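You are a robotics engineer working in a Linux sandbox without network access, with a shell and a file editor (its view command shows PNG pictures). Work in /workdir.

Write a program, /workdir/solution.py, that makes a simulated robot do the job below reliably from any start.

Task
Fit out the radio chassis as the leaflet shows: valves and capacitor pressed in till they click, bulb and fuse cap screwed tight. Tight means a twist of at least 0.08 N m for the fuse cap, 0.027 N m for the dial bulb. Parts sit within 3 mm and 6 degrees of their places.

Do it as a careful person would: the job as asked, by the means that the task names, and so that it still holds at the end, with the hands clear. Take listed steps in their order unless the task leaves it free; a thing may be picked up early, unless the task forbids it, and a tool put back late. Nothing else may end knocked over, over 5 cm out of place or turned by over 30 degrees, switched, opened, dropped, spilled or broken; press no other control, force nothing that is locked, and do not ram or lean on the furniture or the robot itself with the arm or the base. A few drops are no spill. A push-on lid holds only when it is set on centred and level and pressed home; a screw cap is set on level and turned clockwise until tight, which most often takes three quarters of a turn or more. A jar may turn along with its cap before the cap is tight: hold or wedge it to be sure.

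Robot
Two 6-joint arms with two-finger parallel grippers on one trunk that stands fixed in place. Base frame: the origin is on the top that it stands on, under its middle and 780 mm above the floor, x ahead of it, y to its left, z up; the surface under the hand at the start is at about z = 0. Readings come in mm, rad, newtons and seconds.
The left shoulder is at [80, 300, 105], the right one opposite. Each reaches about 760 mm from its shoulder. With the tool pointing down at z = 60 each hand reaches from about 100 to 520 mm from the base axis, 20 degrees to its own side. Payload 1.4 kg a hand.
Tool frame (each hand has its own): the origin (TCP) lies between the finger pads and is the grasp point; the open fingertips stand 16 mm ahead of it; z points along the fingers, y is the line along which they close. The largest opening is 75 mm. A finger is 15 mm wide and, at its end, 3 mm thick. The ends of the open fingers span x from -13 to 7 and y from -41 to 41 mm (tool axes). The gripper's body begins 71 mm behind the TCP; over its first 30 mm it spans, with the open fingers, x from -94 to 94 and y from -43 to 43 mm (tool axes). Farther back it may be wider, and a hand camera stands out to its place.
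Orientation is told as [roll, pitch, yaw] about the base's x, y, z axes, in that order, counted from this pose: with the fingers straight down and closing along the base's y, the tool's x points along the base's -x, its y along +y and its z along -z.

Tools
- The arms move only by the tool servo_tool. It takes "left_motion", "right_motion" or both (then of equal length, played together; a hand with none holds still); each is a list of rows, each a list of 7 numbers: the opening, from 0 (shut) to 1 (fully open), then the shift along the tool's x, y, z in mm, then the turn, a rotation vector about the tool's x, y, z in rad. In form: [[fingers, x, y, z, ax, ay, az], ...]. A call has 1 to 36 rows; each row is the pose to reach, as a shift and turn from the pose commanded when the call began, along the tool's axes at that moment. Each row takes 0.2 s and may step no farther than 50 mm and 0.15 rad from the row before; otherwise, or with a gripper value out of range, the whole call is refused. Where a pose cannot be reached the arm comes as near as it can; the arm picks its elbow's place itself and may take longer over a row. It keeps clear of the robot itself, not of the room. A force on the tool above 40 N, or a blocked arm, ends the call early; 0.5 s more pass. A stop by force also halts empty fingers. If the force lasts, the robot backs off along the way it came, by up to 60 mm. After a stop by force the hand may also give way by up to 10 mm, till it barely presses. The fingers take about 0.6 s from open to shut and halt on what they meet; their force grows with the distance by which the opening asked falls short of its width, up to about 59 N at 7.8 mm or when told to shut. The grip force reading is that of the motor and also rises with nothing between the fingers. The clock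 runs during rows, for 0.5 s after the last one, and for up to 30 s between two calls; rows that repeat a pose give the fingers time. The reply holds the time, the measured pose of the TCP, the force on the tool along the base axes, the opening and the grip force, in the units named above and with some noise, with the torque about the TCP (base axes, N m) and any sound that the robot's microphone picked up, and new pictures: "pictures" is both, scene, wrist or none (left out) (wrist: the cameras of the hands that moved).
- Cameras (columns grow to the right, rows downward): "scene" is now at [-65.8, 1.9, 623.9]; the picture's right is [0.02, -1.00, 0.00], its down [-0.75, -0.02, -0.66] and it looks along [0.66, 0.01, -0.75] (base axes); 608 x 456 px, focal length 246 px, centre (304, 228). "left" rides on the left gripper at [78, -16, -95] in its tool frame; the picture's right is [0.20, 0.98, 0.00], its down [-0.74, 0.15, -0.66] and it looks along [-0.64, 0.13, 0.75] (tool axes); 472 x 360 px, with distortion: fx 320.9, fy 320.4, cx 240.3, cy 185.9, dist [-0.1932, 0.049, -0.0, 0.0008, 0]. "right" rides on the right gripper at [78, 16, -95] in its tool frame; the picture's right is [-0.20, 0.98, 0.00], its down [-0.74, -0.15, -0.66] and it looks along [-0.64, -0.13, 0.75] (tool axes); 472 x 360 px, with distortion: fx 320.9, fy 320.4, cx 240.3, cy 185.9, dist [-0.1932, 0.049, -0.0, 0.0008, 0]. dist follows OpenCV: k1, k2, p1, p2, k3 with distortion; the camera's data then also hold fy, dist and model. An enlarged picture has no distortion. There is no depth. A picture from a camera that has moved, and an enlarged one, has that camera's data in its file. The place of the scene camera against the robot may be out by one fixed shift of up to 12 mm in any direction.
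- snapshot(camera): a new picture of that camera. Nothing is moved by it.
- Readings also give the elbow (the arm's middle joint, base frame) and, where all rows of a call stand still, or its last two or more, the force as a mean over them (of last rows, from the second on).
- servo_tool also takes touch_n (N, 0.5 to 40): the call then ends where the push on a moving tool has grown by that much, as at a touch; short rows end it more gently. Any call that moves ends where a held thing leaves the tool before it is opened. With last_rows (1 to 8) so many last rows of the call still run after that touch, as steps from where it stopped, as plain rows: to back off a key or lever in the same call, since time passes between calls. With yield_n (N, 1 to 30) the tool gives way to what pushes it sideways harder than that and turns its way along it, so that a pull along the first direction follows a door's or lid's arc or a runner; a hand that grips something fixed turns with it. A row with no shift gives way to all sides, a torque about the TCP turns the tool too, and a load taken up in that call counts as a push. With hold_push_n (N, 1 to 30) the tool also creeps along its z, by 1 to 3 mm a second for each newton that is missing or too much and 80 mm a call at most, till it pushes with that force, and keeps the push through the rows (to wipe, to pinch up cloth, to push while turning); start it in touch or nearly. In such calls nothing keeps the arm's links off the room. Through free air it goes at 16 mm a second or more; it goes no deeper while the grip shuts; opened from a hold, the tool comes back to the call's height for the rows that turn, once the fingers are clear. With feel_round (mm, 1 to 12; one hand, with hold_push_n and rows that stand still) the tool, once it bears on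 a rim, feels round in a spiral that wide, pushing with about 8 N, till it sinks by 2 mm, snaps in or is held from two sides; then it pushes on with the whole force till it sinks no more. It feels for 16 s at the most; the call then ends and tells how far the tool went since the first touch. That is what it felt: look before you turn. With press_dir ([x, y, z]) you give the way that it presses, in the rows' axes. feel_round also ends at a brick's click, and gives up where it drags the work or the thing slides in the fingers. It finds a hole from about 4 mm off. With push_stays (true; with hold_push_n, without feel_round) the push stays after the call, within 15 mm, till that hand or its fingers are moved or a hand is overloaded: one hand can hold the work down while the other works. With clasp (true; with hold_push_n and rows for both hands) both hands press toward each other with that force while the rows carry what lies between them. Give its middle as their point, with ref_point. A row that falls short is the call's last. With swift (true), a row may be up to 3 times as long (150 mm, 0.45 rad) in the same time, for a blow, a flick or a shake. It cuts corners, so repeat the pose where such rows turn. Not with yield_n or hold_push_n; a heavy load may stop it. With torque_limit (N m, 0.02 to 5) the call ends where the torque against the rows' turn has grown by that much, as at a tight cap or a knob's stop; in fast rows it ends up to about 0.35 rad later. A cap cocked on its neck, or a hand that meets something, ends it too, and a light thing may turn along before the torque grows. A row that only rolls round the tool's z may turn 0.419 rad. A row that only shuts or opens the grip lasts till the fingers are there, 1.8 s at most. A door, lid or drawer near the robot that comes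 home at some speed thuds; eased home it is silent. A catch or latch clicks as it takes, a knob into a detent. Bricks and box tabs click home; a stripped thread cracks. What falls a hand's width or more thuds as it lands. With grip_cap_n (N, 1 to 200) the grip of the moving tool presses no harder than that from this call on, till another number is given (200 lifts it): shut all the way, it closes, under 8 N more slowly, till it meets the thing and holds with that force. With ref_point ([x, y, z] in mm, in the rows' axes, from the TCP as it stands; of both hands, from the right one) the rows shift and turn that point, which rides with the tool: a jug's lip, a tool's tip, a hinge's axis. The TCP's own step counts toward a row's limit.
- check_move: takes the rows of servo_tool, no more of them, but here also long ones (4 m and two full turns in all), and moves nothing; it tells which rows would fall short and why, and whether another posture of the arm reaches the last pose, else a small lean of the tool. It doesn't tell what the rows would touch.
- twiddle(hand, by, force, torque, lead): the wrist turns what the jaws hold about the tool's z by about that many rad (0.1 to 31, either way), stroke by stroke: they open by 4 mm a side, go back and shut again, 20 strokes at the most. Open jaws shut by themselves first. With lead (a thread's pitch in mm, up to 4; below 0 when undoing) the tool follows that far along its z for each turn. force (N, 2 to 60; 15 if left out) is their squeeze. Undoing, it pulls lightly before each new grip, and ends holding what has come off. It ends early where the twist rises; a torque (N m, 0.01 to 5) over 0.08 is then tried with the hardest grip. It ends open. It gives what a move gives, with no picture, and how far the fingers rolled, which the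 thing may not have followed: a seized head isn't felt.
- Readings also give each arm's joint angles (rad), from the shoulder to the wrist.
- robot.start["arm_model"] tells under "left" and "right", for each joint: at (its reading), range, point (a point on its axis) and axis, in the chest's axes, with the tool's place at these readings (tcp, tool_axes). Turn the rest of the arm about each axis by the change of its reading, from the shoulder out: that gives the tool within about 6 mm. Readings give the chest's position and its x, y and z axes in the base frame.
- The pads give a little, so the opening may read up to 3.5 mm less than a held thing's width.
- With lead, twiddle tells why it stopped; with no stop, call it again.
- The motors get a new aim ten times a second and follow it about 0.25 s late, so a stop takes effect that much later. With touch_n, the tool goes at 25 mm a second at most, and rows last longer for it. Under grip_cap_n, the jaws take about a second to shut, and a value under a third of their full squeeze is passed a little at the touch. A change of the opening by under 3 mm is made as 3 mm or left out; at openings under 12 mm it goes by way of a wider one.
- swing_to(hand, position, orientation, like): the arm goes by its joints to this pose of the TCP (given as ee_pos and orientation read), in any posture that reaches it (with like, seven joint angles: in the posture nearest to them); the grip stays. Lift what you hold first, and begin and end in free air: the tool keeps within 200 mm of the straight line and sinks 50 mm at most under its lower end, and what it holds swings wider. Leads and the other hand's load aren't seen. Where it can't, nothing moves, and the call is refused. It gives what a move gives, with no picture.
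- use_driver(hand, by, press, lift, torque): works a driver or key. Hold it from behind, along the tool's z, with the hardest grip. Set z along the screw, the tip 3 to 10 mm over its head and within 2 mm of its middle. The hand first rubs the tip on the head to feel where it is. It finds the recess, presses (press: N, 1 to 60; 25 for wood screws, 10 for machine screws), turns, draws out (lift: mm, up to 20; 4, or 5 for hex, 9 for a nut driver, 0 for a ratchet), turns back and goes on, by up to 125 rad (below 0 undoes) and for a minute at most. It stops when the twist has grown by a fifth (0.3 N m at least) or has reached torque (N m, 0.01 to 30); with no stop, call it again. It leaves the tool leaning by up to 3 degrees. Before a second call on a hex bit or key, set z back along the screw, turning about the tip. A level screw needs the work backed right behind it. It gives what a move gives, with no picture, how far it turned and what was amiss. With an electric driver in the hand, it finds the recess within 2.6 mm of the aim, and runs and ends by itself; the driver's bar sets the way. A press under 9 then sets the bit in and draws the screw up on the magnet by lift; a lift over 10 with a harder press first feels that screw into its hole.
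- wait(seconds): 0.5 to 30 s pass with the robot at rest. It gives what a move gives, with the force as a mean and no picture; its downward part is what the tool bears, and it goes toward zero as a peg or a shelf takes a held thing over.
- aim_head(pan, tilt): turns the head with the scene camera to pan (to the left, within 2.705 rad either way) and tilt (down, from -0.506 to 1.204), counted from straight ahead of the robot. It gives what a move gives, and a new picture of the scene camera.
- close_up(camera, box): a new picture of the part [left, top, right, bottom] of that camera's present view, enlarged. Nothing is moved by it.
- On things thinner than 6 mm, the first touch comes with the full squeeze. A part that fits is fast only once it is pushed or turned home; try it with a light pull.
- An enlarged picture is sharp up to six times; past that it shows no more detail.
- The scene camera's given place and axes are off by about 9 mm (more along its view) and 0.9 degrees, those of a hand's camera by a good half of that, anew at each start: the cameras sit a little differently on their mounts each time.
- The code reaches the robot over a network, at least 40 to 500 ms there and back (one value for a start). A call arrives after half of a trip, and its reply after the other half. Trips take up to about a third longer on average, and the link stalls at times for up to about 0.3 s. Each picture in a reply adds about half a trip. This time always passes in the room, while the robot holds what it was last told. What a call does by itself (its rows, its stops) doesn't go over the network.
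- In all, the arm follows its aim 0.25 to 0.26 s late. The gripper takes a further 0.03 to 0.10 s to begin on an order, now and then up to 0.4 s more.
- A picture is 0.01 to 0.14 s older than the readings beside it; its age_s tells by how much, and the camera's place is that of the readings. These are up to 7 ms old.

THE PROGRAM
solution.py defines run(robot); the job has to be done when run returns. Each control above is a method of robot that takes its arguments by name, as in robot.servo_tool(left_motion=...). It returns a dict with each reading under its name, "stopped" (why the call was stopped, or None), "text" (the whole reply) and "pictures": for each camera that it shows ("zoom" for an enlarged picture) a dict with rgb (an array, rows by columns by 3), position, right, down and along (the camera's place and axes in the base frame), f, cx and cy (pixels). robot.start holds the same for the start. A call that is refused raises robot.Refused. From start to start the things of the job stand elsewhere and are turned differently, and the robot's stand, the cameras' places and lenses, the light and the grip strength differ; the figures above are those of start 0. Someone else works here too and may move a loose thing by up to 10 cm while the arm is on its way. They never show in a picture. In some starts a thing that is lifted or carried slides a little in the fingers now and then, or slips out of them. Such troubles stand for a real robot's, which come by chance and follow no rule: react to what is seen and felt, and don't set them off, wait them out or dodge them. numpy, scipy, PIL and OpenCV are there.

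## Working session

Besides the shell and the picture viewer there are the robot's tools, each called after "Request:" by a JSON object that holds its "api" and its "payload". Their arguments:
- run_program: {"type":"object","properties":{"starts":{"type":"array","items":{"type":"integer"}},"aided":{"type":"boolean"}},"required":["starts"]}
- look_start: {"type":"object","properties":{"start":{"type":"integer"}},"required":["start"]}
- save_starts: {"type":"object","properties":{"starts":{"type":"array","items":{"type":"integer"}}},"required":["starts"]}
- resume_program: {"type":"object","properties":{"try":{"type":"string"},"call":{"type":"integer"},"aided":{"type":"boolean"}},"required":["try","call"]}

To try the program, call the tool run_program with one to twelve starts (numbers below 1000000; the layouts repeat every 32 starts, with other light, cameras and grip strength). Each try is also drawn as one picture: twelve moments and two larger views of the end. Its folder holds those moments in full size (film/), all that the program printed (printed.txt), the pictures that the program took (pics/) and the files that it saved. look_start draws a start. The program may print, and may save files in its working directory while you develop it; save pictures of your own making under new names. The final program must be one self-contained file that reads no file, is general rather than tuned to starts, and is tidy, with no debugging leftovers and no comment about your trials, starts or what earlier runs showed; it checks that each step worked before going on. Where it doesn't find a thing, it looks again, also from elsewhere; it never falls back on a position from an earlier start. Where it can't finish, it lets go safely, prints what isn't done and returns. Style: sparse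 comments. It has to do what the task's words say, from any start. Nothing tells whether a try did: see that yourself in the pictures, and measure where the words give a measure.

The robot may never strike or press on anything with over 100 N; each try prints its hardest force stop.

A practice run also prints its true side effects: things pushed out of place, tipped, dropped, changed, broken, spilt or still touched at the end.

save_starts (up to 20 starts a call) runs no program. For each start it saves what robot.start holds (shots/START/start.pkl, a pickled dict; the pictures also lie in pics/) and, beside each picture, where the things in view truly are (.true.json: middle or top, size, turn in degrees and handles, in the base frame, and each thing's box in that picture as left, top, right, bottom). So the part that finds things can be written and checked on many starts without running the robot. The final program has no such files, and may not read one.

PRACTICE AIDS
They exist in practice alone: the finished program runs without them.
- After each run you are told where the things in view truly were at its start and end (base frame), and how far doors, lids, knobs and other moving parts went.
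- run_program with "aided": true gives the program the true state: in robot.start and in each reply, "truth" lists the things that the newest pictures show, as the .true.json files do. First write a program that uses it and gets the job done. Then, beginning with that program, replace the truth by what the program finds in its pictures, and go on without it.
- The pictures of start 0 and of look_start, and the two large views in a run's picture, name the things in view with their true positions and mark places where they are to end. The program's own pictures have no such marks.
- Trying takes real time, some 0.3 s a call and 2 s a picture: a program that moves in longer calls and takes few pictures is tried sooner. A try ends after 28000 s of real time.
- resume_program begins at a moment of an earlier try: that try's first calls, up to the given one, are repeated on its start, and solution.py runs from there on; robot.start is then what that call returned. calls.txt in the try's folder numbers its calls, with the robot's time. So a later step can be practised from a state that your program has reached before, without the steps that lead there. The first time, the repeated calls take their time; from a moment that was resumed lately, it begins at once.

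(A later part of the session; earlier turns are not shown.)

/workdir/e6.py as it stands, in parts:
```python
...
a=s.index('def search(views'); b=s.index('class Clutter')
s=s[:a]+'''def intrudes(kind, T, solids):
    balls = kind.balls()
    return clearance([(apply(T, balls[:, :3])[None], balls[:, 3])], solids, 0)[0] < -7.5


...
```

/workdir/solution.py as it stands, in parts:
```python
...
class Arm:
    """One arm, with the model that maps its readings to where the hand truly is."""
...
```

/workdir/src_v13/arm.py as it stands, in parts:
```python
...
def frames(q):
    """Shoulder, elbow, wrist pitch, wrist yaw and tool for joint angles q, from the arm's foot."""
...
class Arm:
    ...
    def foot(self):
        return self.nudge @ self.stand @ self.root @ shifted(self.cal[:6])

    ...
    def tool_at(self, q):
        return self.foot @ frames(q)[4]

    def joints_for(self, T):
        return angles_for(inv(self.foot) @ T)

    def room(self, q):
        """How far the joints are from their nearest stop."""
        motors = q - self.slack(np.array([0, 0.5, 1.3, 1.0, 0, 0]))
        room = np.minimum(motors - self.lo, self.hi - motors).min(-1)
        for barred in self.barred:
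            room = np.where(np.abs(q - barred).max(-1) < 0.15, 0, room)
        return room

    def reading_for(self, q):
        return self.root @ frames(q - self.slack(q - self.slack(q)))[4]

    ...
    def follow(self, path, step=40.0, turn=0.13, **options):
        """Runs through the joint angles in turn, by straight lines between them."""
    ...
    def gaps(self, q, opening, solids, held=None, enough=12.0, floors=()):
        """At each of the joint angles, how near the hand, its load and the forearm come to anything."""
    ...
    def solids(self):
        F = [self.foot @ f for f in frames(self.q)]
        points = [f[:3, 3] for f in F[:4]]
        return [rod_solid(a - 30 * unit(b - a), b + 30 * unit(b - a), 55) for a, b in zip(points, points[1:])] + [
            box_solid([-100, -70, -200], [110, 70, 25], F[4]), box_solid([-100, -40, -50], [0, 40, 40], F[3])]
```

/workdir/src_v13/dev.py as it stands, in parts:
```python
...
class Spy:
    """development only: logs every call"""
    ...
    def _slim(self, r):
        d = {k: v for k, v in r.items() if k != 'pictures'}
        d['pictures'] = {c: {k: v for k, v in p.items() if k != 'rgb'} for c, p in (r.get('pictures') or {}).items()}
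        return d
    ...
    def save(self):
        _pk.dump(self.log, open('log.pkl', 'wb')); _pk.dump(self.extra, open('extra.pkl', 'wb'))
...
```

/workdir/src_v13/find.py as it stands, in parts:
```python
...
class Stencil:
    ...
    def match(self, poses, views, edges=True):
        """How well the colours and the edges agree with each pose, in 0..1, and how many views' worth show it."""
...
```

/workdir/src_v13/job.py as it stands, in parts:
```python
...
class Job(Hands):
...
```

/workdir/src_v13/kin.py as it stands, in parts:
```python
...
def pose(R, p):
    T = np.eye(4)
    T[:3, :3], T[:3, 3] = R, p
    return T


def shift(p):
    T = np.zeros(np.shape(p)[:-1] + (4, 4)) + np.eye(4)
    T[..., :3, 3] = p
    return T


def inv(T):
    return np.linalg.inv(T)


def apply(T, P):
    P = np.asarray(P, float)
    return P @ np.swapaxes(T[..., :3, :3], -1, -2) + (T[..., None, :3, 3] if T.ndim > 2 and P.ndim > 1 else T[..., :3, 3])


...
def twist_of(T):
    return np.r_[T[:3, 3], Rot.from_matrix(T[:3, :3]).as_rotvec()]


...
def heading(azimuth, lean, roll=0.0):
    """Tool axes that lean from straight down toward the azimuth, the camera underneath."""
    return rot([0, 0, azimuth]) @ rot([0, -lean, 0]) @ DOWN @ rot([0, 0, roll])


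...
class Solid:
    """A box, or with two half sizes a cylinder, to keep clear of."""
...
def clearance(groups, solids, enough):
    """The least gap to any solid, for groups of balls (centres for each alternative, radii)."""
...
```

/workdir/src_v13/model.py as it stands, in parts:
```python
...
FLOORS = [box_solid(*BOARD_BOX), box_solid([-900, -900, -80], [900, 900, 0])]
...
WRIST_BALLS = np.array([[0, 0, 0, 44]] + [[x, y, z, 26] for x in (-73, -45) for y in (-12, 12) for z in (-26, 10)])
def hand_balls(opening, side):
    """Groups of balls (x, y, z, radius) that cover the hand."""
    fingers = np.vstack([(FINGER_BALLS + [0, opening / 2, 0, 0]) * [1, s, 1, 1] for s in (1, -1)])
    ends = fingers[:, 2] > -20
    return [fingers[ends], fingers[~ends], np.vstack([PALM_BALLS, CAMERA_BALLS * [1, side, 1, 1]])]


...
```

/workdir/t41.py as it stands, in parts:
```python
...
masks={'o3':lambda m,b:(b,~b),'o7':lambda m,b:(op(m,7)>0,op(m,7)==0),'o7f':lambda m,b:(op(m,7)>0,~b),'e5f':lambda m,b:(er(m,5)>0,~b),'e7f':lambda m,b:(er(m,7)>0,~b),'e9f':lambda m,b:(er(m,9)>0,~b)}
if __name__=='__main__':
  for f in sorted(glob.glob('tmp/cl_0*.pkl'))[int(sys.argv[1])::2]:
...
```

View /workdir/tmp/m218.png

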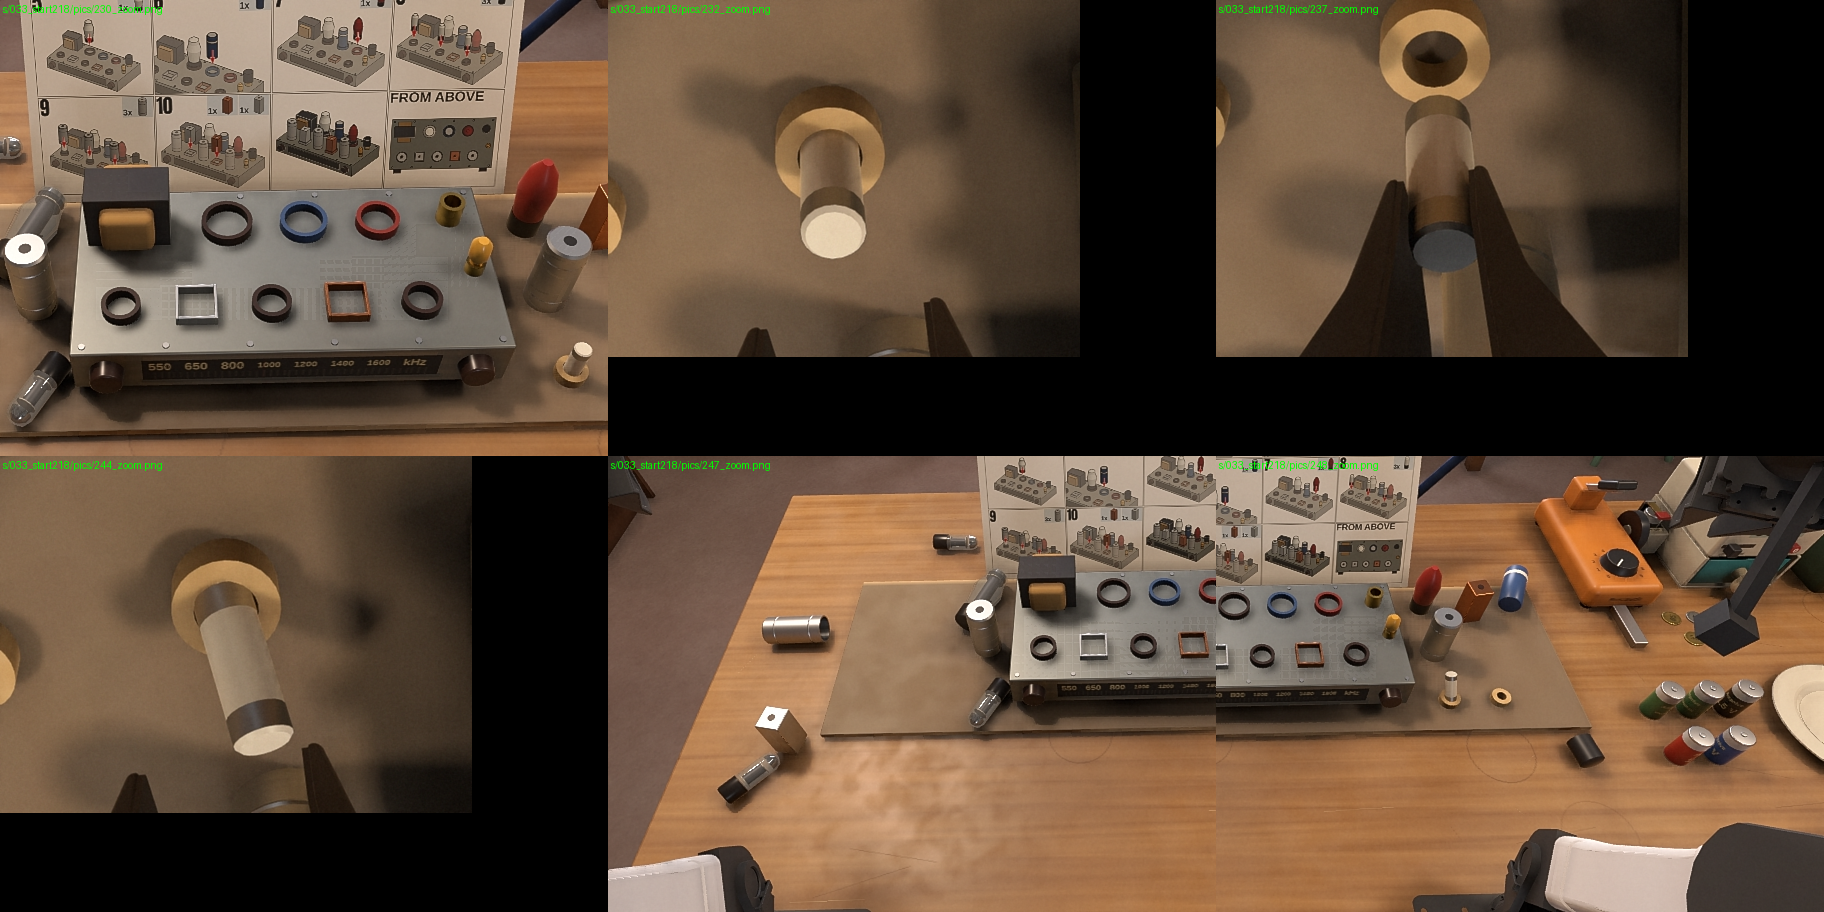

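```bash
cd /workdir
grep -l "does not get there" runs/*/notes.txt 2>/dev/null; grep -h "SLIPPING" -B3 runs/*/notes.txt | cut -c1-220 | head -40; grep -l check_move *.py; cat src/dev.py; cat build.sh; cat st.py
```

```text
runs/026_start128/notes.txt
runs/029_start58/notes.txt
47 at [ 0.16 -0.3  -0.83] | F [-2.5, -3.8, -0.8] M [-0.04, 0.03, -0.06] o 40.8 g 0  
50 far 0.43 176 0.88 225 [ 1.06  1.72 75.85]
50 hold 0.88 225 slid [16.35  0.44 23.44] 0.54 | F [0.7, -0.1, -2.0] M [0.07, -0.01, 0.02] o 28.6 g 51  
50 SLIPPING
--
223 confirm fuse 0.69 108 moved [ 0.53  0.08 -0.41] 0.32
225 at [ 0.3  -0.09  0.1 ] | F [-1.1, -0.8, 1.8] M [-0.05, 0.04, 0.01] o 24.8 g 0  
228 hold 0.73 69 slid [-0.5   0.03  0.06] 1.08 | F [-0.7, -1.0, -3.0] M [0.05, -0.05, 0.05] o 11.6 g 58  
228 SLIPPING
--
235 confirm fuse 0.73 108 moved [ 0.58 -0.52  0.16] 0.32
237 at [0.54 0.66 0.15] | F [-0.3, -1.3, -0.5] M [-0.03, -0.04, -0.01] o 24.4 g 0  
240 hold 0.74 68 slid [-1.43  0.25 -0.33] 1.13 | F [-0.5, -1.5, -2.0] M [0.02, -0.06, -0.04] o 11.6 g 58  
240 SLIPPING
--
252 confirm fuse 0.81 73 moved [-0.53  0.32 -0.49] 0.15
254 at [-0.67  0.08 -0.04] | F [-0.7, -0.7, 2.1] M [-0.05, 0.04, -0.01] o 24.5 g 0  
257 hold 0.82 72 slid [-1.15 -0.27  0.08] 1.17 | F [-0.3, 1.1, -1.9] M [0.05, -0.09, 0.0] o 11.9 g 54  
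257 SLIPPING
exp1.py
exp11.py


import resource as _rs, pickle as _pk, time as _tm, os as _os, traceback as _tb
class Spy:
    """development only: logs every call"""
    def __init__(self, robot):
        self._r = robot; self.Refused = robot.Refused; self.start = robot.start
        self.log = [('start', {}, self._slim(robot.start), '')]; self.note = ''; self.extra = []
    def _slim(self, r):
        d = {k: v for k, v in r.items() if k != 'pictures'}
        d['pictures'] = {c: {k: v for k, v in p.items() if k != 'rgb'} for c, p in (r.get('pictures') or {}).items()}
        return d
    def __getattr__(self, name):
        f = getattr(self._r, name)
        def g(**kw):
            r = f(**kw)
            self.log.append((name, kw, self._slim(r), self.note))
            return r
        return g
    def save(self):
        _pk.dump(self.log, open('log.pkl', 'wb')); _pk.dump(self.extra, open('extra.pkl', 'wb'))
TRUE_NAMES = {'dial bulb': BULB, 'fuse cartridge': FUSE, 'blue capacitor': CAPACITOR, **{k.name: k for k in KINDS}}
def _note(self, *words, arm=None, draw=None, keep=None):
    np.set_printoptions(precision=2, suppress=True, linewidth=250)
    n = len(self.robot.log) - 1; text = ' '.join(str(round(w, 2) if isinstance(w, float) else w) for w in words)
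    if arm: text += ' | F %s M %s o %.1f g %.0f %s %s' % (arm.reading('contact_force'), arm.reading('torque'), arm.opening, arm.reading('gripper_force'), (arm.reply['stopped'] or '').split('; the commanded')[0][:120], ' '.join(l for l in arm.reply['text'].splitlines() if l.startswith('heard')))
    open('notes.txt', 'a').write('%d %s\n' % (n, text))
    if keep is not None: self.robot.extra.append((n, words[0], keep))
    if draw:
        v, kind, T = draw; im = np.clip(v.rgb, 0, 255).astype(np.uint8).copy(); P, _ = kind.contour(apply(inv(T), v.T[:3, 3]), 2)
        self.robot.extra.append((n, words[0], dict(view=v.T, kind=kind.name, T=T, tool=getattr(v, 'tool', None), parts=[(p.kind.name, p.T) for p in self.parts])))
        for u in v.project(apply(T, P)): cv2.circle(im, tuple(np.round(u).astype(int).tolist()), 0, (0, 255, 0), -1)
        cv2.imwrite('d%04d_%s.jpg' % (n, words[0].replace(' ', '_')), im[..., ::-1])
Bench.note = _note
def _true(self, seat):
    """truth of the part at this seat, from the newest reply that lists it (aided runs only)"""
    if not hasattr(self, '_cy') and self.robot.start.get('truth'): self._cy = [o['centre'][1] for o in self.robot.start['truth'] if o['name'] == 'radio chassis'][0]
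    for l in self.robot.log[::-1][:2]:
        t = l[2].get('truth')
        if t:
            if not hasattr(self, '_cy'): self._cy = [o['centre'][1] for o in self.robot.start['truth'] if o['name'] == 'radio chassis'][0]
            if not l[2].get('pictures'): continue
            c = seat.T[:3, 3] + [390.3, self._cy, seat.kind.length / 2]
            return 'true ' + ' '.join('%s %s %s' % ((np.array(o['centre']) - c).round(1), o['yaw'], o.get('tilt')) for o in t if TRUE_NAMES.get(o['name']) is seat.kind and np.hypot(*(o['centre'] - c)[:2]) < 30)
    return ''
Bench.true = _true
_advance = Job.advance
def _limited(self, seat):
    seat.n = getattr(seat, 'n', 0) + 1; seat.n0 = getattr(seat, 'n0', len(self.robot.log))
    if len(self.robot.log) - seat.n0 > int(open('/workdir/tmp/calls').read()): raise _Enough('calls')
    if _tm.time() - Job.t0 > float(open('/workdir/tmp/limit').read()): raise _Enough('time')
    self.true(seat); _save(self, 'advance'); self.robot.save()
    return _advance(self, seat)
class _Enough(Exception): pass
Job.advance = _limited
def _save(job, tag):
    parts = job.parts + [a.load for a in job.arms if a.load and a.load not in job.parts]
    st = dict(parts=[dict(vars(p), kind=p.kind.name) for p in parts], clutter=[vars(c) for c in job.clutter], cy=getattr(job, '_cy', None),
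              job={k: v for k, v in vars(job).items() if k not in ('robot', 'arms', 'parts', 'lost', 'clutter', 'seats', 'setbacks')},
              arms=[dict({k: v for k, v in vars(a).items() if k not in ('robot', 'partner')}, load=parts.index(a.load) if a.load else None, reply=job.robot._slim(a.reply)) for a in job.arms])
    st['job']['head'] = dict(job.head, rgb=np.zeros(job.head['rgb'].shape[:2] + (0,)))
    for c in st['clutter']: c['field'] = c['field'].astype(np.float16).astype(np.float32)
    import gzip; _os.makedirs('states', exist_ok=True)
    _pk.dump(st, gzip.open('states/%04d_%s.pkl' % (len(job.robot.log) - 1, tag), 'wb', 1))
def _restore(robot, path):
    import gzip; st = _pk.load(gzip.open(path, 'rb')); job = Job.__new__(Job); vars(job).update(st['job']); job.robot = robot; job.lost = []
    job.seats = [Seat(*step) for step in STEPS]; job.setbacks = (Trouble, robot.Refused, np.linalg.LinAlgError)
    def make(cls, d): o = cls.__new__(cls); vars(o).update(d); return o
    job.parts = [make(Part, {'home': bool(d['socket']), 'ends_known': not TRUE_NAMES[d['kind']].spot, **d, 'kind': TRUE_NAMES[d['kind']]}) for d in st['parts']]
    job.clutter = [make(Clutter, d) for d in st['clutter']]
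    job.arms = [make(Arm, dict({'barred': [], 'partner': [], 'clicked': False, 'fumbles': 0, **d}, robot=robot, load=None if d['load'] is None else job.parts[d['load']])) for d in st['arms']]
    return job
_insert = Job.insert
def _saving_insert(self, arm, seat):
    _save(self, 'insert'); return _insert(self, arm, seat)
Job.insert = _saving_insert
EXPERIMENT = None
def run(robot):
    robot = Spy(robot); t0 = _tm.time(); resume = open('/workdir/tmp/resume').read().split(); Job.t0 = t0
    try:
        if resume:
            job = _restore(robot, '/workdir/runs/' + resume[0])
            if EXPERIMENT: return EXPERIMENT(job, *resume[1:])
        else:
            job = Job(robot); job.set_up()
        start = _os.getcwd().split('start')[-1].split('_')[0]; plan = dict(l.split(':') for l in open('/workdir/tmp/steps').read().split())
        if start in plan: job.seats = [job.seats[int(k)] for k in plan[start].split(',')]
        try: job.fit_out()
        except (Trouble, _Enough) as e: job.note('FAILED', e); print('FAILED', e)
        job.stand_down()
        job.note('END', 't %.0f real %.0f cpu %.0f' % (max(a.reply['time_s'] for a in job.arms), _tm.time() - t0, _tm.process_time()), 'MB', _rs.getrusage(0).ru_maxrss // 1024)
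        for seat in job.undone(): print('not done', seat.kind.name, seat.name)
    except SystemExit: pass
    except Exception: open('notes.txt', 'a').write(_tb.format_exc()); print(_tb.format_exc()[-600:])
    finally: robot.save()
#!/bin/sh
cd /workdir; cat src/kin.py src/vis.py src/model.py src/arm.py src/plan.py src/look.py src/find.py src/bench.py src/job.py src/dev.py "$@" > solution.py; python3 -m py_compile solution.py
import sys,glob,pickle,numpy as np
import solution as S
from solution import *
np.set_printoptions(precision=1,suppress=True,linewidth=200)
class Dummy:
    Refused=KeyError
    log=[0]
def state(run,i):
    fs=sorted(glob.glob('/workdir/runs/%s/states/*.pkl'%run)); f=[f for f in fs if int(f.split('/')[-1][:4])<=i][-1]
    job=S._restore(Dummy(),f); log=pickle.load(open('/workdir/runs/%s/log.pkl'%run,'rb'))
    return job,log
def at(job,log,i):
    while 'left_ee_pos' not in log[i][2]: i-=1
    for a in job.arms: a.reply=log[i][2]; a.nudge=np.eye(4)
```

```bash
cd /workdir; grep -c SLIPPING runs/03*/notes.txt; grep -h "does not get there" -B4 runs/026_start128/notes.txt runs/029_start58/notes.txt | cut -c1-250; grep -n check_move exp11.py exp1.py; cat exp11.py | head -50; cat t24.py dump.py
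```

```text
runs/030_start58/notes.txt:1
runs/031_start200/notes.txt:0
runs/031_start201/notes.txt:2
runs/031_start202/notes.txt:0
runs/031_start203/notes.txt:0
runs/031_start204/notes.txt:0
runs/031_start205/notes.txt:0
runs/031_start62/notes.txt:0
runs/031_start94/notes.txt:1
730 inspect small valve right 0.75 229 [-0.03 -0.27  0.37] 0.01
730 move screening can right level 1 cost 6.8 tilt -55 for right
733 flip -32.97
733 confirm screening can 0.79 330 moved [-2.19 -1.67  0.73] 0.78
734 TROUBLE the right arm does not get there
774 survey 14 copper coil 0.10 [-107. -254.   37.] [ 0. -0.  1.]; screening can -0.00 [-154.  230.   17.] [-1. -0. -0.]; silver coil 0.01 [-163.  418.   14.] [-0.8  0.6  0. ]
776 move screening can right level 1 cost 10.9 tilt -55 for right
779 flip -30.01
779 confirm screening can 0.8 332 moved [-2.42 -0.58  0.86] 0.75
781 TROUBLE the right arm does not get there
821 survey 14 copper coil 0.11 [-107. -255.   37.] [ 0. -0.  1.]; screening can 0.02 [-154.  230.   17.] [-1. -0.  0.]; silver coil -0.02 [-163.  418.   14.] [-0.8  0.6  0. ]
823 move screening can right level 1 cost 8.0 tilt -48 for right
825 TROUBLE the right arm does not get there
--
503 hold 0.45 157 slid [-19.56  -3.2   18.  ] 14.63 | F [-1.1, 0.2, 8.2] M [0.03, 0.06, 0.03] o 28.6 g 50  
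505 hold 0.43 152 slid [ 4.06  2.93 -2.51] 3.44 | F [1.3, 2.7, 11.3] M [0.09, -0.21, -0.05] o 28.4 g 50  
505 hold 0.57 144 slid [  4.21   4.79 -20.77] 4.08 | F [1.3, 2.7, 11.3] M [0.09, -0.21, -0.05] o 28.4 g 50  
507 hold 0.57 104 slid [-8.12 -0.97 -5.09] 2.67 | F [2.7, 13.1, 14.7] M [0.18, -0.29, -0.13] o 29.0 g 51  
508 TROUBLE the right arm does not get there
509 TROUBLE the right arm does not get there
510 TROUBLE the right arm does not get there
511 TROUBLE the right arm does not get there
512 TROUBLE the right arm does not get there
513 TROUBLE the right arm does not get there
514 TROUBLE the right arm does not get there
515 TROUBLE the right arm does not get there
exp11.py:14:        try: r = robot.check_move(right_motion=rows); robot.extra.append((g, r['text']))
exp1.py:46:    print(robot.check_move(left_motion=[[0,0,0,500,0,0,0]])['text'])

def run(robot):
    robot = Spy(robot); job = Job(robot); job.stand = np.eye(4)
    for arm in job.arms:
        arm.follow(arm.joints_for(np.array([pose(heading(0, 0.4), [380, arm.side * 300, 220]), arm.rest])))
    arm = job.arms[1]; rng = np.random.default_rng(1)
    arm.follow([np.array([0.6, 0.0, 1.7, 1.2, 0, 0])])
    q = rng.uniform([-0.3, -0.9, 1.7, 0, -1.2, -2.0], [1.8, 0.6, 2.8, 1.5, 1.2, 2.0], (20000, 6))
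    T = arm.tool_at(q); ok = (arm.room(q) > 0.03) & (T[:, 2, 3] < 130) & (T[:, 2, 2] < -0.3) & (T[:, 0, 3] < 260) & (T[:, 0, 3] > 90)
    q = q[ok]; q = q[arm.gaps(q, 40, [], floors=FLOORS[1:]) > 0][:600]
    for g in q:
        back = inv(arm.read)
        rows = [[0.55] + [float(v) for v in twist_of(back @ arm.reading_for(s))] for s in np.linspace(arm.q, g, 21)[1:]]
        try: r = robot.check_move(right_motion=rows); robot.extra.append((g, r['text']))
        except robot.Refused as e: robot.extra.append((g, 'REFUSED ' + str(e)))
    robot.save()
import sys,pickle,numpy as np
log=pickle.load(open('runs/%s/log.pkl'%sys.argv[1],'rb'))
for i in range(int(sys.argv[2]),min(len(log),int(sys.argv[3])+1)):
    name,kw,r,_=log[i]
    if name!='servo_tool': continue
    h='left' if 'left_motion' in kw else 'right'
    print(i,h[0],len(kw[h+'_motion']),r[h+'_ee_pos'],np.round(r[h+'_joint angles'],2).tolist(),r[h+'_opening'],r[h+'_contact_force'],(r['stopped'] or '')[:60], [l[l.index('can:')+4:][:150] for l in r['text'].splitlines() if 'out of reach' in l])
import sys,pickle,numpy as np
np.set_printoptions(precision=1,suppress=True,linewidth=250)
run,a,b=sys.argv[1],int(sys.argv[2]),int(sys.argv[3])
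log=pickle.load(open('runs/%s/log.pkl'%run,'rb'))
for i in range(a,min(b+1,len(log))):
    name,kw,r,_=log[i]
    h='left' if 'left_motion' in kw else 'right' if 'right_motion' in kw else None
    s='%d %s'%(i,name)
    if h:
        rows=np.array(kw[h+'_motion']); o={k:v for k,v in kw.items() if not k.endswith('motion') and k!='press_dir'}
        s+=' %s n%d last %s %s -> p %s o %s op %.1f F %s M %s %s'%(h[0],len(rows),np.round(rows[-1],2).tolist(),o,r[h+'_ee_pos'],np.round(np.degrees(r[h+'_orientation']),0).tolist(),r[h+'_opening'],r[h+'_contact_force'],r[h+'_torque'],(r['stopped'] or '')[:200])
        s+=' '.join(l for l in r['text'].splitlines() if l.startswith('heard'))
    else: s+=' '+kw.get('camera','')
    t=r.get('truth') or []
    if r.get('pictures'):
        for o in t:
            if o['name']=='radio chassis' or (len(sys.argv)>4 and sys.argv[4] in o['name']): s+=' | %s %s %s'%(o['name'],o['centre'],o['yaw'])
    print(s)
```

```bash
cd /workdir; ./py t24.py 026_start128 731 735; ./py t24.py 026_start128 779 781;  ./py t24.py 026_start128 823 826; cat > exp13.py <<'E'

def run(robot):
    robot = Spy(robot); job = Job(robot); job.stand = np.eye(4)
    for arm in job.arms:
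        arm.follow(arm.joints_for(np.array([pose(heading(0, 0.4), [380, arm.side * 300, 220]), arm.rest])))
    for arm in job.arms:
        job.arms[arm.side > 0].partner = arm.solids() + [arm.plinth]
    rng = np.random.default_rng(1)
    for arm in job.arms:
        s = arm.side
        q = rng.uniform(arm.lo, arm.hi, (600000, 6))
        T = arm.tool_at(q); ok = (arm.room(q) > 0.04) & (T[:, 2, 3] < 130) & (T[:, 2, 3] > 8) & (T[:, 2, 2] < -0.2) & (np.abs(T[:, 2, 1]) < 0.6) & (T[:, 0, 3] < 300) & (T[:, 0, 3] > 90) & (s * T[:, 1, 3] < 450)
        q = q[ok]; q = q[arm.gaps(q, 40, [job.neck] + arm.partner, floors=FLOORS[1:]) > 0]
        y = s * arm.tool_at(q)[:, 1, 3]; print(len(q), (y < -60).sum())
        for group, home in ((q[y < -60][:350], [-s * 0.9, 0.3, 1.3, 1.2, 0, 0]), (q[y >= -60][:450], [-s * 0.5, 0.0, 1.5, 1.2, 0, 0])):
            arm.follow([np.array(home)])
            for g in group:
                back = inv(arm.read); over = np.clip(g + [0, -0.3, 0, 0, 0, 0], arm.lo + 0.1, arm.hi - 0.1)
                path = np.vstack([np.linspace(arm.q, over, 17)[1:], np.linspace(over, g, 7)[1:]])
                rows = [[0.55] + [float(v) for v in twist_of(back @ arm.reading_for(p))] for p in path]
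                try: r = robot.check_move(**{arm.hand + '_motion': rows}); robot.extra.append((arm.hand, g, r['text']))
                except robot.Refused as e: robot.extra.append((arm.hand, g, 'REFUSED ' + str(e)))
        job.arms[s > 0].reply = arm.reply
        arm.follow(arm.joints_for(np.array([arm.rest])))
    _save2 = [dict({k: v for k, v in vars(a).items() if k not in ('robot', 'partner')}, reply=robot._slim(a.reply)) for a in job.arms]
    _pk.dump(_save2, open('arms.pkl', 'wb'))
    robot.save()
E
./build.sh exp13.py
```

```text
731 r 13 [340.9, 4.7, 224.8] [0.89, 0.25, 0.0, 1.2, 1.19, 1.93, 0.9] 44.4 [-2.3, -3.1, -1.4]  []
732 r 12 [199.1, 236.6, 63.4] [1.4, 0.96, 0.0, 0.72, 1.14, 2.11, 1.3] 44.4 [-0.5, -9.3, -1.3]  []
734 r 5 [199.8, 236.8, 54.4] [1.39, 0.94, 0.0, 0.78, 1.09, 2.07, 1.3] 44.4 [0.0, 8.3, 5.3]  [' row 3 (row 3: the arm would meet the other arm; short by 13.0 mm and 0.0 rad)']
735 r 13 [376.4, -49.9, 246.9] [0.74, 0.22, 0.0, 1.16, 1.23, 1.92, 0.78] 44.4 [-0.8, -0.5, -3.4]  []
780 r 5 [215.0, 234.7, 28.2] [1.35, 0.74, 0.0, 1.29, 0.58, 2.02, 1.27] 44.4 [-2.4, -7.9, 0.5]  []
781 r 5 [215.1, 234.7, 28.3] [1.35, 0.74, 0.0, 1.29, 0.58, 2.02, 1.27] 44.4 [-2.6, -8.3, 1.5]  [" row 2 (row 2: the arm would meet the robot's body; short by 4.0 mm and 0.0 rad)"]
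824 r 18 [427.0, -136.9, 296.8] [0.51, 0.1, 0.0, 1.17, 1.17, 2.01, 0.96] 44.4 [1.4, 0.5, 2.8]  []
825 r 17 [237.7, 209.6, 55.0] [1.38, 0.85, 0.0, 0.98, 0.99, 2.3, 1.36] 44.4 [2.7, -4.3, 1.4]  [' row 16 (row 16: the arm would meet the other arm; short by 20.0 mm and 0.087 rad)']
826 r 12 [381.4, -60.7, 217.4] [0.74, 0.15, 0.0, 1.38, 1.08, 2.0, 0.85] 44.4 [3.5, 4.0, 4.1]  []
```

Request:
{"api": "run_program", "payload": {"starts": [219], "aided": true}}

```text
start 219: the program ran to its end; ended at 458 s after 1608 calls; force stops 0; side effects: none; picture: runs/034_start219/film.png
truly, at the start (base frame, mm): radio chassis middle [384.0, -80.0, 59.0], turned -90.0 degrees; screening can middle [390.0, 135.0, 44.0], turned -90.0 degrees; screening can middle [196.0, 313.0, 35.0], turned 56.0 degrees; screening can middle [390.0, -295.0, 44.0], turned -90.0 degrees; silver coil middle [351.0, 206.0, 37.0], turned -20.0 degrees; copper coil middle [419.0, -378.0, 37.0], turned 25.0 degrees; fuse cartridge middle [315.0, -295.0, 27.0], turned -90.0 degrees; small valve middle [321.0, 124.0, 20.0], turned -52.0 degrees; small valve middle [436.0, 322.0, 11.0], turned 93.0 degrees; small valve middle [223.0, 292.0, 11.0], turned 123.0 degrees; large valve middle [465.0, 135.0, 55.0], turned -90.0 degrees; red valve middle [439.0, -301.0, 24.0], turned -149.0 degrees; blue capacitor middle [493.0, -421.0, 24.0], turned 87.0 degrees; radio board middle [390.0, -80.0, 9.0], turned -90.0 degrees; radio leaflet middle [605.0, -80.0, 133.0], turned -90.0 degrees; number wheel middle [505.0, -570.0, 52.0], turned to 0.0 degrees (shut 0.0, open 270.0)
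truly, at the end (base frame, mm): radio chassis middle [384.0, -80.0, 59.0], turned -90.0 degrees; screening can middle [390.0, 135.0, 44.0], turned -90.0 degrees; screening can middle [196.0, 313.0, 35.0], turned 56.0 degrees; screening can middle [390.0, -295.0, 44.0], turned -90.0 degrees; silver coil middle [351.0, 206.0, 37.0], turned -20.0 degrees; copper coil middle [419.0, -378.0, 37.0], turned 25.0 degrees; fuse cartridge middle [315.0, -295.0, 27.0], turned -90.0 degrees; small valve middle [321.0, 124.0, 20.0], turned -52.0 degrees; small valve middle [436.0, 322.0, 11.0], turned 93.0 degrees; small valve middle [223.0, 292.0, 11.0], turned 123.0 degrees; large valve middle [465.0, 135.0, 55.0], turned -90.0 degrees; red valve middle [439.0, -301.0, 24.0], turned -149.0 degrees; blue capacitor middle [493.0, -421.0, 24.0], turned 87.0 degrees; fuse cap middle [301.0, -489.0, 15.0], turned -26.0 degrees; dial bulb middle [238.0, -437.0, 8.0], turned 34.0 degrees; rechargeable battery middle [300.0, -540.0, 25.0], turned -71.0 degrees
truly, parts that move: number wheel turns from 0 (shut) to 270 (open) degrees: 0 at the start, 0 to 0 on the way, 0 at the end
4005 546
4115 561
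```

```bash
cd /workdir; cp tmp/final_v2.py tmp/keep_solution.py; cat > t46.py <<'E'
import re,pickle,collections,numpy as np
import solution as S
from solution import *
np.set_printoptions(precision=2,suppress=True,linewidth=200)
ex=pickle.load(open('runs/034_start219/extra.pkl','rb'))
def make(d):
    o=Arm.__new__(Arm); vars(o).update(d); o.partner=[]; return o
arms=[make(d) for d in pickle.load(open('runs/034_start219/arms.pkl','rb'))]
def load():
    out=[]
    for h,g,t in ex:
        rows=re.findall(r'row (\d+): ([^;]*); short by ([\d.]+) mm and ([\d.]+)',t)
        out.append((h,g,t,rows))
    return out
if __name__=='__main__':
    D=load(); c=collections.Counter()
    seen=set()
    for h,g,t,rows in D:
        k=re.sub(r'[\d.]+','#',t)[:110]
        if k not in seen and len(seen)<8: seen.add(k); print(t[:500]); print()
        c[(h,tuple(sorted({r[1] for r in rows})))]+=1
    print(c)
E
./py t46.py
```

```text
every row is in reach

left hand would fall short: row 22 (row 22: the arm would meet the robot's body; short by 6.0 mm and 0.017 rad; no clear posture reaches the last pose from here; it does with the tool turned by [-0.105, 0.227, -0.087] rad about the base axes)

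left hand would fall short: row 15, 16, 17, 18, 19, 20, 21, 22 (row 15: joint 6 at its end (1 is at the shoulder); short by 7.0 mm and 1.798 rad; another posture of the arm reaches the last pose)

left hand would fall short: row 20 (row 20: the arm would meet the robot's body; short by 5.0 mm and 4.712 rad; another posture of the arm reaches the last pose)

left hand would fall short: row 16, 17, 18, 19, 20, 21, 22 (row 16: the arm would meet the robot's body; short by 8.0 mm and 0.07 rad; no clear posture reaches the last pose from here; it does with the tool turned by [-0.244, -0.07, 0.017] rad about the base axes)

left hand would fall short: row 16, 17, 18, 19, 20, 21, 22 (row 16: joint 6 at its end (1 is at the shoulder); short by 7.0 mm and 2.007 rad; another posture of the arm reaches the last pose)

left hand would fall short: row 20, 21, 22 (row 20: the arm would meet the robot's body; short by 1.0 mm and 1.344 rad; another posture of the arm reaches the last pose)

left hand would fall short: row 18, 19, 20, 21, 22 (row 18: joint 6 at its end (1 is at the shoulder); short by 2.0 mm and 2.217 rad; no clear posture reaches the last pose from here; it does with the tool turned by [-0.07, -0.244, -0.035] rad about the base axes)

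Counter({('left', ()): 786, ('right', ()): 785, ('left', ("the arm would meet the robot's body",)): 8, ('right', ('joint 6 at its end (1 is at the shoulder)',)): 8, ('right', ("the arm would meet the robot's body",)): 7, ('left', ('joint 6 at its end (1 is at the shoulder)',)): 6})
```

```bash
cd /workdir; cat > t47.py <<'E'
from t46 import *
D=load()
for a in arms: a.nudge=np.eye(4)
print(arms[0].foot[:3,3],arms[1].foot[:3,3])
res=[]
for h,g,t,rows in D:
    a=arms[h=='right']; T=a.tool_at(g); other=arms[h=='left']
    F=[a.foot@f for f in frames(g[None])]
    groups=[(apply(F[4],b[:,:3]),b[:,3]) for b in hand_balls(40,a.side)]
    wrist=[(apply(F[3],WRIST_BALLS[:,:3]),WRIST_BALLS[:,3])]
    neck=Solid(shift([0,0,300]),[48,300])
    d=[clearance(groups,[other.plinth],200)[0],clearance(wrist,[other.plinth],200)[0],clearance(groups,[a.plinth],200)[0],clearance(groups+wrist,[neck],200)[0]]
    bad=bool(rows) and 'body' in rows[0][1] and ', 22 (' in t or 'row 22 (' in t
    res.append((bad,*d))
    if rows and 'joint 6' not in t: print(h,T[:3,3].round(),g,np.round(d),t[t.index('short:')+7:][:150])
res=np.array(res)
for k in range(1,5):
    o=np.argsort(res[:,k])[:25]; print(k,[(int(res[i,k]),int(res[i,0])) for i in o])
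E
./py t47.py
```

```text
[ 60.  300.  105.2] [  60.  -300.   105.2]
left [ 130. -193.   65.] [-1.44  0.84  0.87  1.14 -0.11 -0.31] [  5. 132. 200.  43.] row 22 (row 22: the arm would meet the robot's body; short by 6.0 mm and 0.017 rad; no clear posture reaches the last pose from here; it does with the
left [ 133. -195.   30.] [-1.29  0.62  1.49  0.49  0.37 -0.1 ] [  5. 119. 200.  57.] row 22 (row 22: the arm would meet the robot's body; short by 26.0 mm and 0.052 rad; no clear posture reaches the last pose from here)
left [151. 401.  43.] [ 1.14 -0.05  2.3   1.31 -0.02 -1.43] [200. 200.  15. 200.] row 20 (row 20: the arm would meet the robot's body; short by 5.0 mm and 4.712 rad; another posture of the arm reaches the last pose)
left [126. 408.  86.] [ 0.87 -0.77  2.45  1.33 -0.37 -1.72] [200. 200.  13. 200.] row 16, 17, 18, 19, 20, 21, 22 (row 16: the arm would meet the robot's body; short by 8.0 mm and 0.07 rad; no clear posture reaches the last pose from
left [283. 259.  85.] [ 0.67  0.05  2.7   0.8   1.24 -1.62] [200. 200.   8. 200.] row 20, 21, 22 (row 20: the arm would meet the robot's body; short by 1.0 mm and 1.344 rad; another posture of the arm reaches the last pose)
left [135. 283.  90.] [ 0.19 -0.36  2.35  1.48 -0.   -0.78] [200. 200.   3. 176.] row 15, 16, 17, 18, 19, 20, 21, 22 (row 15: the arm would meet the robot's body; short by 5.0 mm and 0.035 rad; no clear posture reaches the last pose
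left [188. 259. 121.] [ 0.79 -0.38  2.44  1.5   0.58 -0.85] [200. 200.  34. 200.] row 19, 20, 21, 22 (row 19: the arm would meet the robot's body; short by 2.0 mm and 0.07 rad; no clear posture reaches the last pose from here; it do
left [201. 375. 109.] [-0.33 -0.47  2.42  1.38 -0.49  1.51] [200. 200.  42. 200.] row 16, 17, 18, 19, 20, 21, 22 (row 16: the arm would meet the robot's body; short by 4.0 mm and 0.017 rad; no clear posture reaches the last pose fro
right [ 136. -218.   87.] [ 0.6  -0.64  2.4   1.34  0.09  1.18] [200. 200.   4.  91.] row 16, 17, 18, 19, 20, 21, 22 (row 16: the arm would meet the robot's body; short by 6.0 mm and 0.035 rad; no clear posture reaches the last pose fro
right [  97. -435.   57.] [-1.02 -0.61  2.52  1.11 -0.01 -1.21] [200. 200.  14. 200.] row 20, 21, 22 (row 20: the arm would meet the robot's body; short by 4.0 mm and 0.035 rad; no clear posture reaches the last pose from here; it does 
right [ 116. -423.   52.] [-1.24 -0.2   2.33  1.24  0.16  1.14] [200. 200.  16. 200.] row 21, 22 (row 21: the arm would meet the robot's body; short by 7.0 mm and 0.052 rad; no clear posture reaches the last pose from here; it does with
right [ 183. -347.   78.] [-0.52 -0.77  2.48  1.19 -0.36 -1.2 ] [200. 200.  15. 200.] row 17, 18, 19, 20, 21, 22 (row 17: the arm would meet the robot's body; short by 4.0 mm and 0.0 rad; no clear posture reaches the last pose from here
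right [ 213. -305.   93.] [ 0.95  0.13  2.42  1.48  0.6  -1.16] [200. 200.  10. 132.] row 17, 18, 19, 20, 21, 22 (row 17: the arm would meet the robot's body; short by 3.0 mm and 0.052 rad; no clear posture reaches the last pose from he
right [ 168. -396.   46.] [-1.27 -0.49  2.56  1.12 -0.19  1.43] [200. 200.   3. 200.] row 19 (row 19: the arm would meet the robot's body; short by 5.0 mm and 4.8 rad; another posture of the arm reaches the last pose)
right [ 170. -401.   36.] [-1.47 -0.35  2.61  0.92 -0.51  0.5 ] [200. 200.   1. 200.] row 22 (row 22: the arm would meet the robot's body; short by 5.0 mm and 0.035 rad; no clear posture reaches the last pose from here; it does with the
1 [(1, 0), (2, 0), (3, 0), (4, 0), (4, 0), (4, 1), (4, 1), (5, 0), (5, 0), (5, 0), (5, 0), (6, 0), (6, 0), (8, 0), (8, 0), (9, 0), (10, 0), (10, 0), (12, 0), (13, 0), (13, 0), (14, 0), (14, 0), (15, 0), (15, 0)]
2 [(19, 0), (29, 0), (30, 0), (51, 0), (56, 0), (58, 0), (58, 0), (63, 0), (68, 0), (73, 0), (76, 0), (77, 0), (79, 0), (82, 0), (83, 0), (85, 0), (86, 0), (89, 0), (89, 0), (89, 0), (91, 0), (91, 0), (92, 0), (92, 0), (93, 0)]
3 [(0, 0), (0, 1), (1, 0), (2, 0), (2, 0), (2, 1), (2, 0), (3, 0), (3, 0), (3, 0), (3, 1), (3, 0), (4, 0), (4, 0), (4, 0), (5, 0), (7, 0), (7, 0), (8, 0), (8, 0), (8, 1), (8, 0), (9, 0), (9, 1), (9, 0)]
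4 [(0, 0), (0, 0), (3, 0), (4, 0), (4, 0), (4, 0), (4, 0), (4, 0), (6, 0), (6, 0), (7, 0), (8, 0), (8, 0), (9, 0), (9, 0), (9, 0), (10, 0), (10, 0), (10, 0), (10, 0), (10, 0), (12, 0), (13, 0), (13, 0), (13, 0)]
```

```bash
cd /workdir; cat > t48.py <<'E'
import glob,re,collections,numpy as np
d=collections.defaultdict(list)
for f in glob.glob('runs/02[4-9]*/notes.txt')+glob.glob('runs/03*/notes.txt'):
    for l in open(f):
        m=re.match(r'(\d+) confirm ([a-z ]+) ([\d.]+) (\d+) moved',l)
        if m: d[m[2]].append((float(m[3]),f[5:-10],m[1]))
for k,v in d.items():
    v.sort(); print(k,len(v),'med',v[len(v)//2][0],[x for x in v[:7]])
E
./py t48.py; grep -h -A14 "SLIPPING" runs/031_start94/notes.txt | cut -c1-200; cat sv.py
```

```text
bulb 102 med 0.89 [(0.02, '024_start70', '107'), (0.05, '031_start62', '104'), (0.29, '031_start94', '87'), (0.63, '024_start96', '88'), (0.66, '026_start106', '86'), (0.66, '031_start202', '87'), (0.78, '026_start111', '88')]
fuse 48 med 0.77 [(0.69, '031_start201', '223'), (0.7, '026_start106', '202'), (0.71, '024_start99', '207'), (0.71, '025_start77', '203'), (0.71, '025_start98', '201'), (0.72, '024_start77', '284'), (0.72, '024_start98', '281')]
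fuse cap 59 med 0.89 [(0.06, '026_start106', '232'), (0.19, '031_start204', '234'), (0.8, '026_start105', '265'), (0.82, '026_start107', '244'), (0.82, '031_start203', '250'), (0.83, '029_start28', '243'), (0.83, '029_start60', '243')]
large valve 43 med 0.69 [(0.52, '029_start58', '349'), (0.63, '024_start74', '340'), (0.63, '025_start104', '357'), (0.64, '029_start30', '356'), (0.65, '025_start101', '376'), (0.65, '025_start103', '339'), (0.65, '031_start204', '380')]
capacitor 120 med 0.88 [(0.15, '029_start52', '389'), (0.25, '025_start77', '388'), (0.77, '031_start205', '397'), (0.79, '025_start103', '422'), (0.8, '025_start101', '442'), (0.8, '029_start52', '466'), (0.8, '031_start200', '422')]
red valve 56 med 0.85 [(0.7, '025_start103', '493'), (0.71, '024_start99', '518'), (0.74, '025_start102', '445'), (0.76, '025_start98', '445'), (0.76, '026_start106', '488'), (0.78, '024_start70', '507'), (0.78, '025_start98', '447')]
small valve 317 med 0.74 [(0.14, '026_start108', '451'), (0.54, '024_start77', '553'), (0.54, '025_start77', '583'), (0.6, '025_start101', '560'), (0.61, '024_start74', '558'), (0.61, '026_start110', '459'), (0.63, '024_start97', '692')]
screening can 138 med 0.76 [(0.62, '025_start98', '748'), (0.65, '024_start77', '887'), (0.66, '025_start77', '746'), (0.66, '026_start107', '766'), (0.66, '029_start52', '764'), (0.67, '024_start98', '870'), (0.67, '025_start101', '869')]
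copper coil 66 med 0.89 [(0.75, '024_start99', '864'), (0.76, '026_start107', '835'), (0.77, '031_start203', '816'), (0.81, '024_start97', '913'), (0.82, '025_start96', '1111'), (0.82, '031_start204', '806'), (0.82, '031_start94', '829')]
silver coil 81 med 0.79 [(0.6, '029_start25', '827'), (0.61, '025_start78', '832'), (0.61, '026_start109', '889'), (0.62, '026_start128', '979'), (0.62, '031_start203', '863'), (0.64, '024_start77', '1023'), (0.65, '026_start109', '852')]
257 SLIPPING
260 down [ 0.29 -0.02  0.11] [-0.    0.01  1.  ] | F [0.0, 0.1, 5.3] M [-0.08, 0.07, 0.0] o 11.9 g 54  
262 move fuse right level 0 cost 2.7 tilt 20 for fuse
264 confirm fuse 0.8 71 moved [-0.61 -0.39 -0.31] 0.15
266 at [-0.58 -0.65 -0.6 ] | F [0.3, 0.8, 2.1] M [0.02, 0.05, -0.03] o 23.8 g 0  
269 hold 0.81 71 slid [-1.32  0.06 -0.22] 1.04 | F [1.2, 0.1, -2.2] M [0.02, -0.02, -0.04] o 11.9 g 54  
271 hold 0.81 70 slid [-0.18 -0.08  0.19] 0.48 | F [-5.1, -3.5, -2.1] M [-0.01, -0.02, 0.01] o 11.9 g 54  
273 sight 0.94 513 [ 1.44 -0.71 -0.22] tries 1
273 hold 0.81 70 slid [-0.17 -0.06  0.09] 0.22 | F [-5.1, -3.5, -2.1] M [-0.01, -0.02, 0.01] o 11.9 g 54  
273 FOOT [ 0.2  -2.19 36.66] [-0.02 -0.01] true [-2.  -2.1 37.5] -86.0 1
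276 sight 0.93 491 [-0.03  0.14  0.21] tries 1
276 hold 0.8 70 slid [ 0.06  0.07 -0.11] 0.13 | F [-5.9, -4.5, -2.8] M [-0.04, -0.03, -0.02] o 11.9 g 54  
276 FOOT [ 1.17  0.71 27.78] [ 0. -0.] true [-1.   0.9 28.5] -86.0 2
282 sight 0.91 438 [-0.24  0.24 -0.12] tries 1
282 hold 0.82 52 slid [ 0.19 -0.09 -0.17] 0.25 | F [-5.8, -4.3, -1.1] M [-0.01, -0.03, -0.03] o 11.9 g 54  
from st import *
import cv2, time, re
def pic(run,log,i):
    c,p=list(log[i][2]['pictures'].items())[0]
    files=sorted(glob.glob('/workdir/runs/%s/pics/*.png'%run),key=lambda f:int(f.split('/')[-1].split('_')[0]))
    f=files[sum(len(l[2]['pictures']) for l in log[:i])]
    return dict(log[i][2],pictures={c:dict(p,rgb=cv2.imread(f)[...,::-1].copy())})
def surveys(run):
    """last call of each pass of a survey"""
    out=[]
    for l in open('/workdir/runs/%s/notes.txt'%run):
        m=re.match(r'(\d+) (INCOMPLETE|survey)',l)
        if m and int(m.group(1)) not in out: out.append(int(m.group(1)))
    return out
def views_of(run,b):
    fs=sorted(glob.glob('/workdir/runs/%s/states/*.pkl'%run)); first=int(fs[0].split('/')[-1][:4])
    job,log=state(run,max(b,first))
    a=b
    while not (log[a][0]=='close_up' and log[a][1]['camera']=='scene'): a-=1
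    while log[a-1][0]=='close_up' and log[a-1][1]['camera']=='scene' and log[a][1]['box']!=log[a-2][1].get('box') : a-=1
    class R:
        def close_up(s,**k): return pic(run,log,s.i)
    r=R(); r.log=[0]; job.robot=r; groups={'scene':[],'left':[],'right':[]}
    if b<first: job.parts=[]
    for arm in job.arms: arm.robot=r
    for i in range(a,b+1):
        if log[i][0]!='close_up': continue
        j=i
        for arm in job.arms:
            j=i
            while not (log[j][0]=='servo_tool' and arm.hand+'_motion' in log[j][1]): j-=1
            arm.reply=log[j][2]; arm.nudge=np.eye(4)
        r.i=i; c=log[i][1]['camera']
        if c=='scene': groups[c].append(job.scene(corners([0,0,0],[1,1,1])))
        else:
            v=job.arms[c=='right'].look(); locate([v],[3,2,1],(2,0.005),job.bodies(),landmarks); groups[c].append(v)
        groups[c][-1].call=i
    groups['scene']=groups['scene'][-2:] if len(groups['scene'])>2 and np.allclose(groups['scene'][0].c,groups['scene'][-2].c) else groups['scene']
    locate(groups['scene'],[3,2,1],(4,0.006),job.bodies(),landmarks)
    return job,log,[v for g in groups.values() for v in prepared(g)]
def truth(log,b):
    cy=[o['centre'][1] for o in log[0][2]['truth'] if o['name']=='radio chassis'][0]; seen=[]
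    for l in log[max(0,b-42):b+1][::-1]:
        for o in l[2].get('truth') or []:
            k=S.TRUE_NAMES.get(o['name']); c=np.array(o['centre'])-[390.3,cy,0]
            if k and not any(k is k2 and np.linalg.norm(c-c2)<8 for k2,c2,_ in seen): seen.append((k,c,o))
    return seen
def own(job): return BULK+[job.neck]+[a.plinth for a in job.arms]
```

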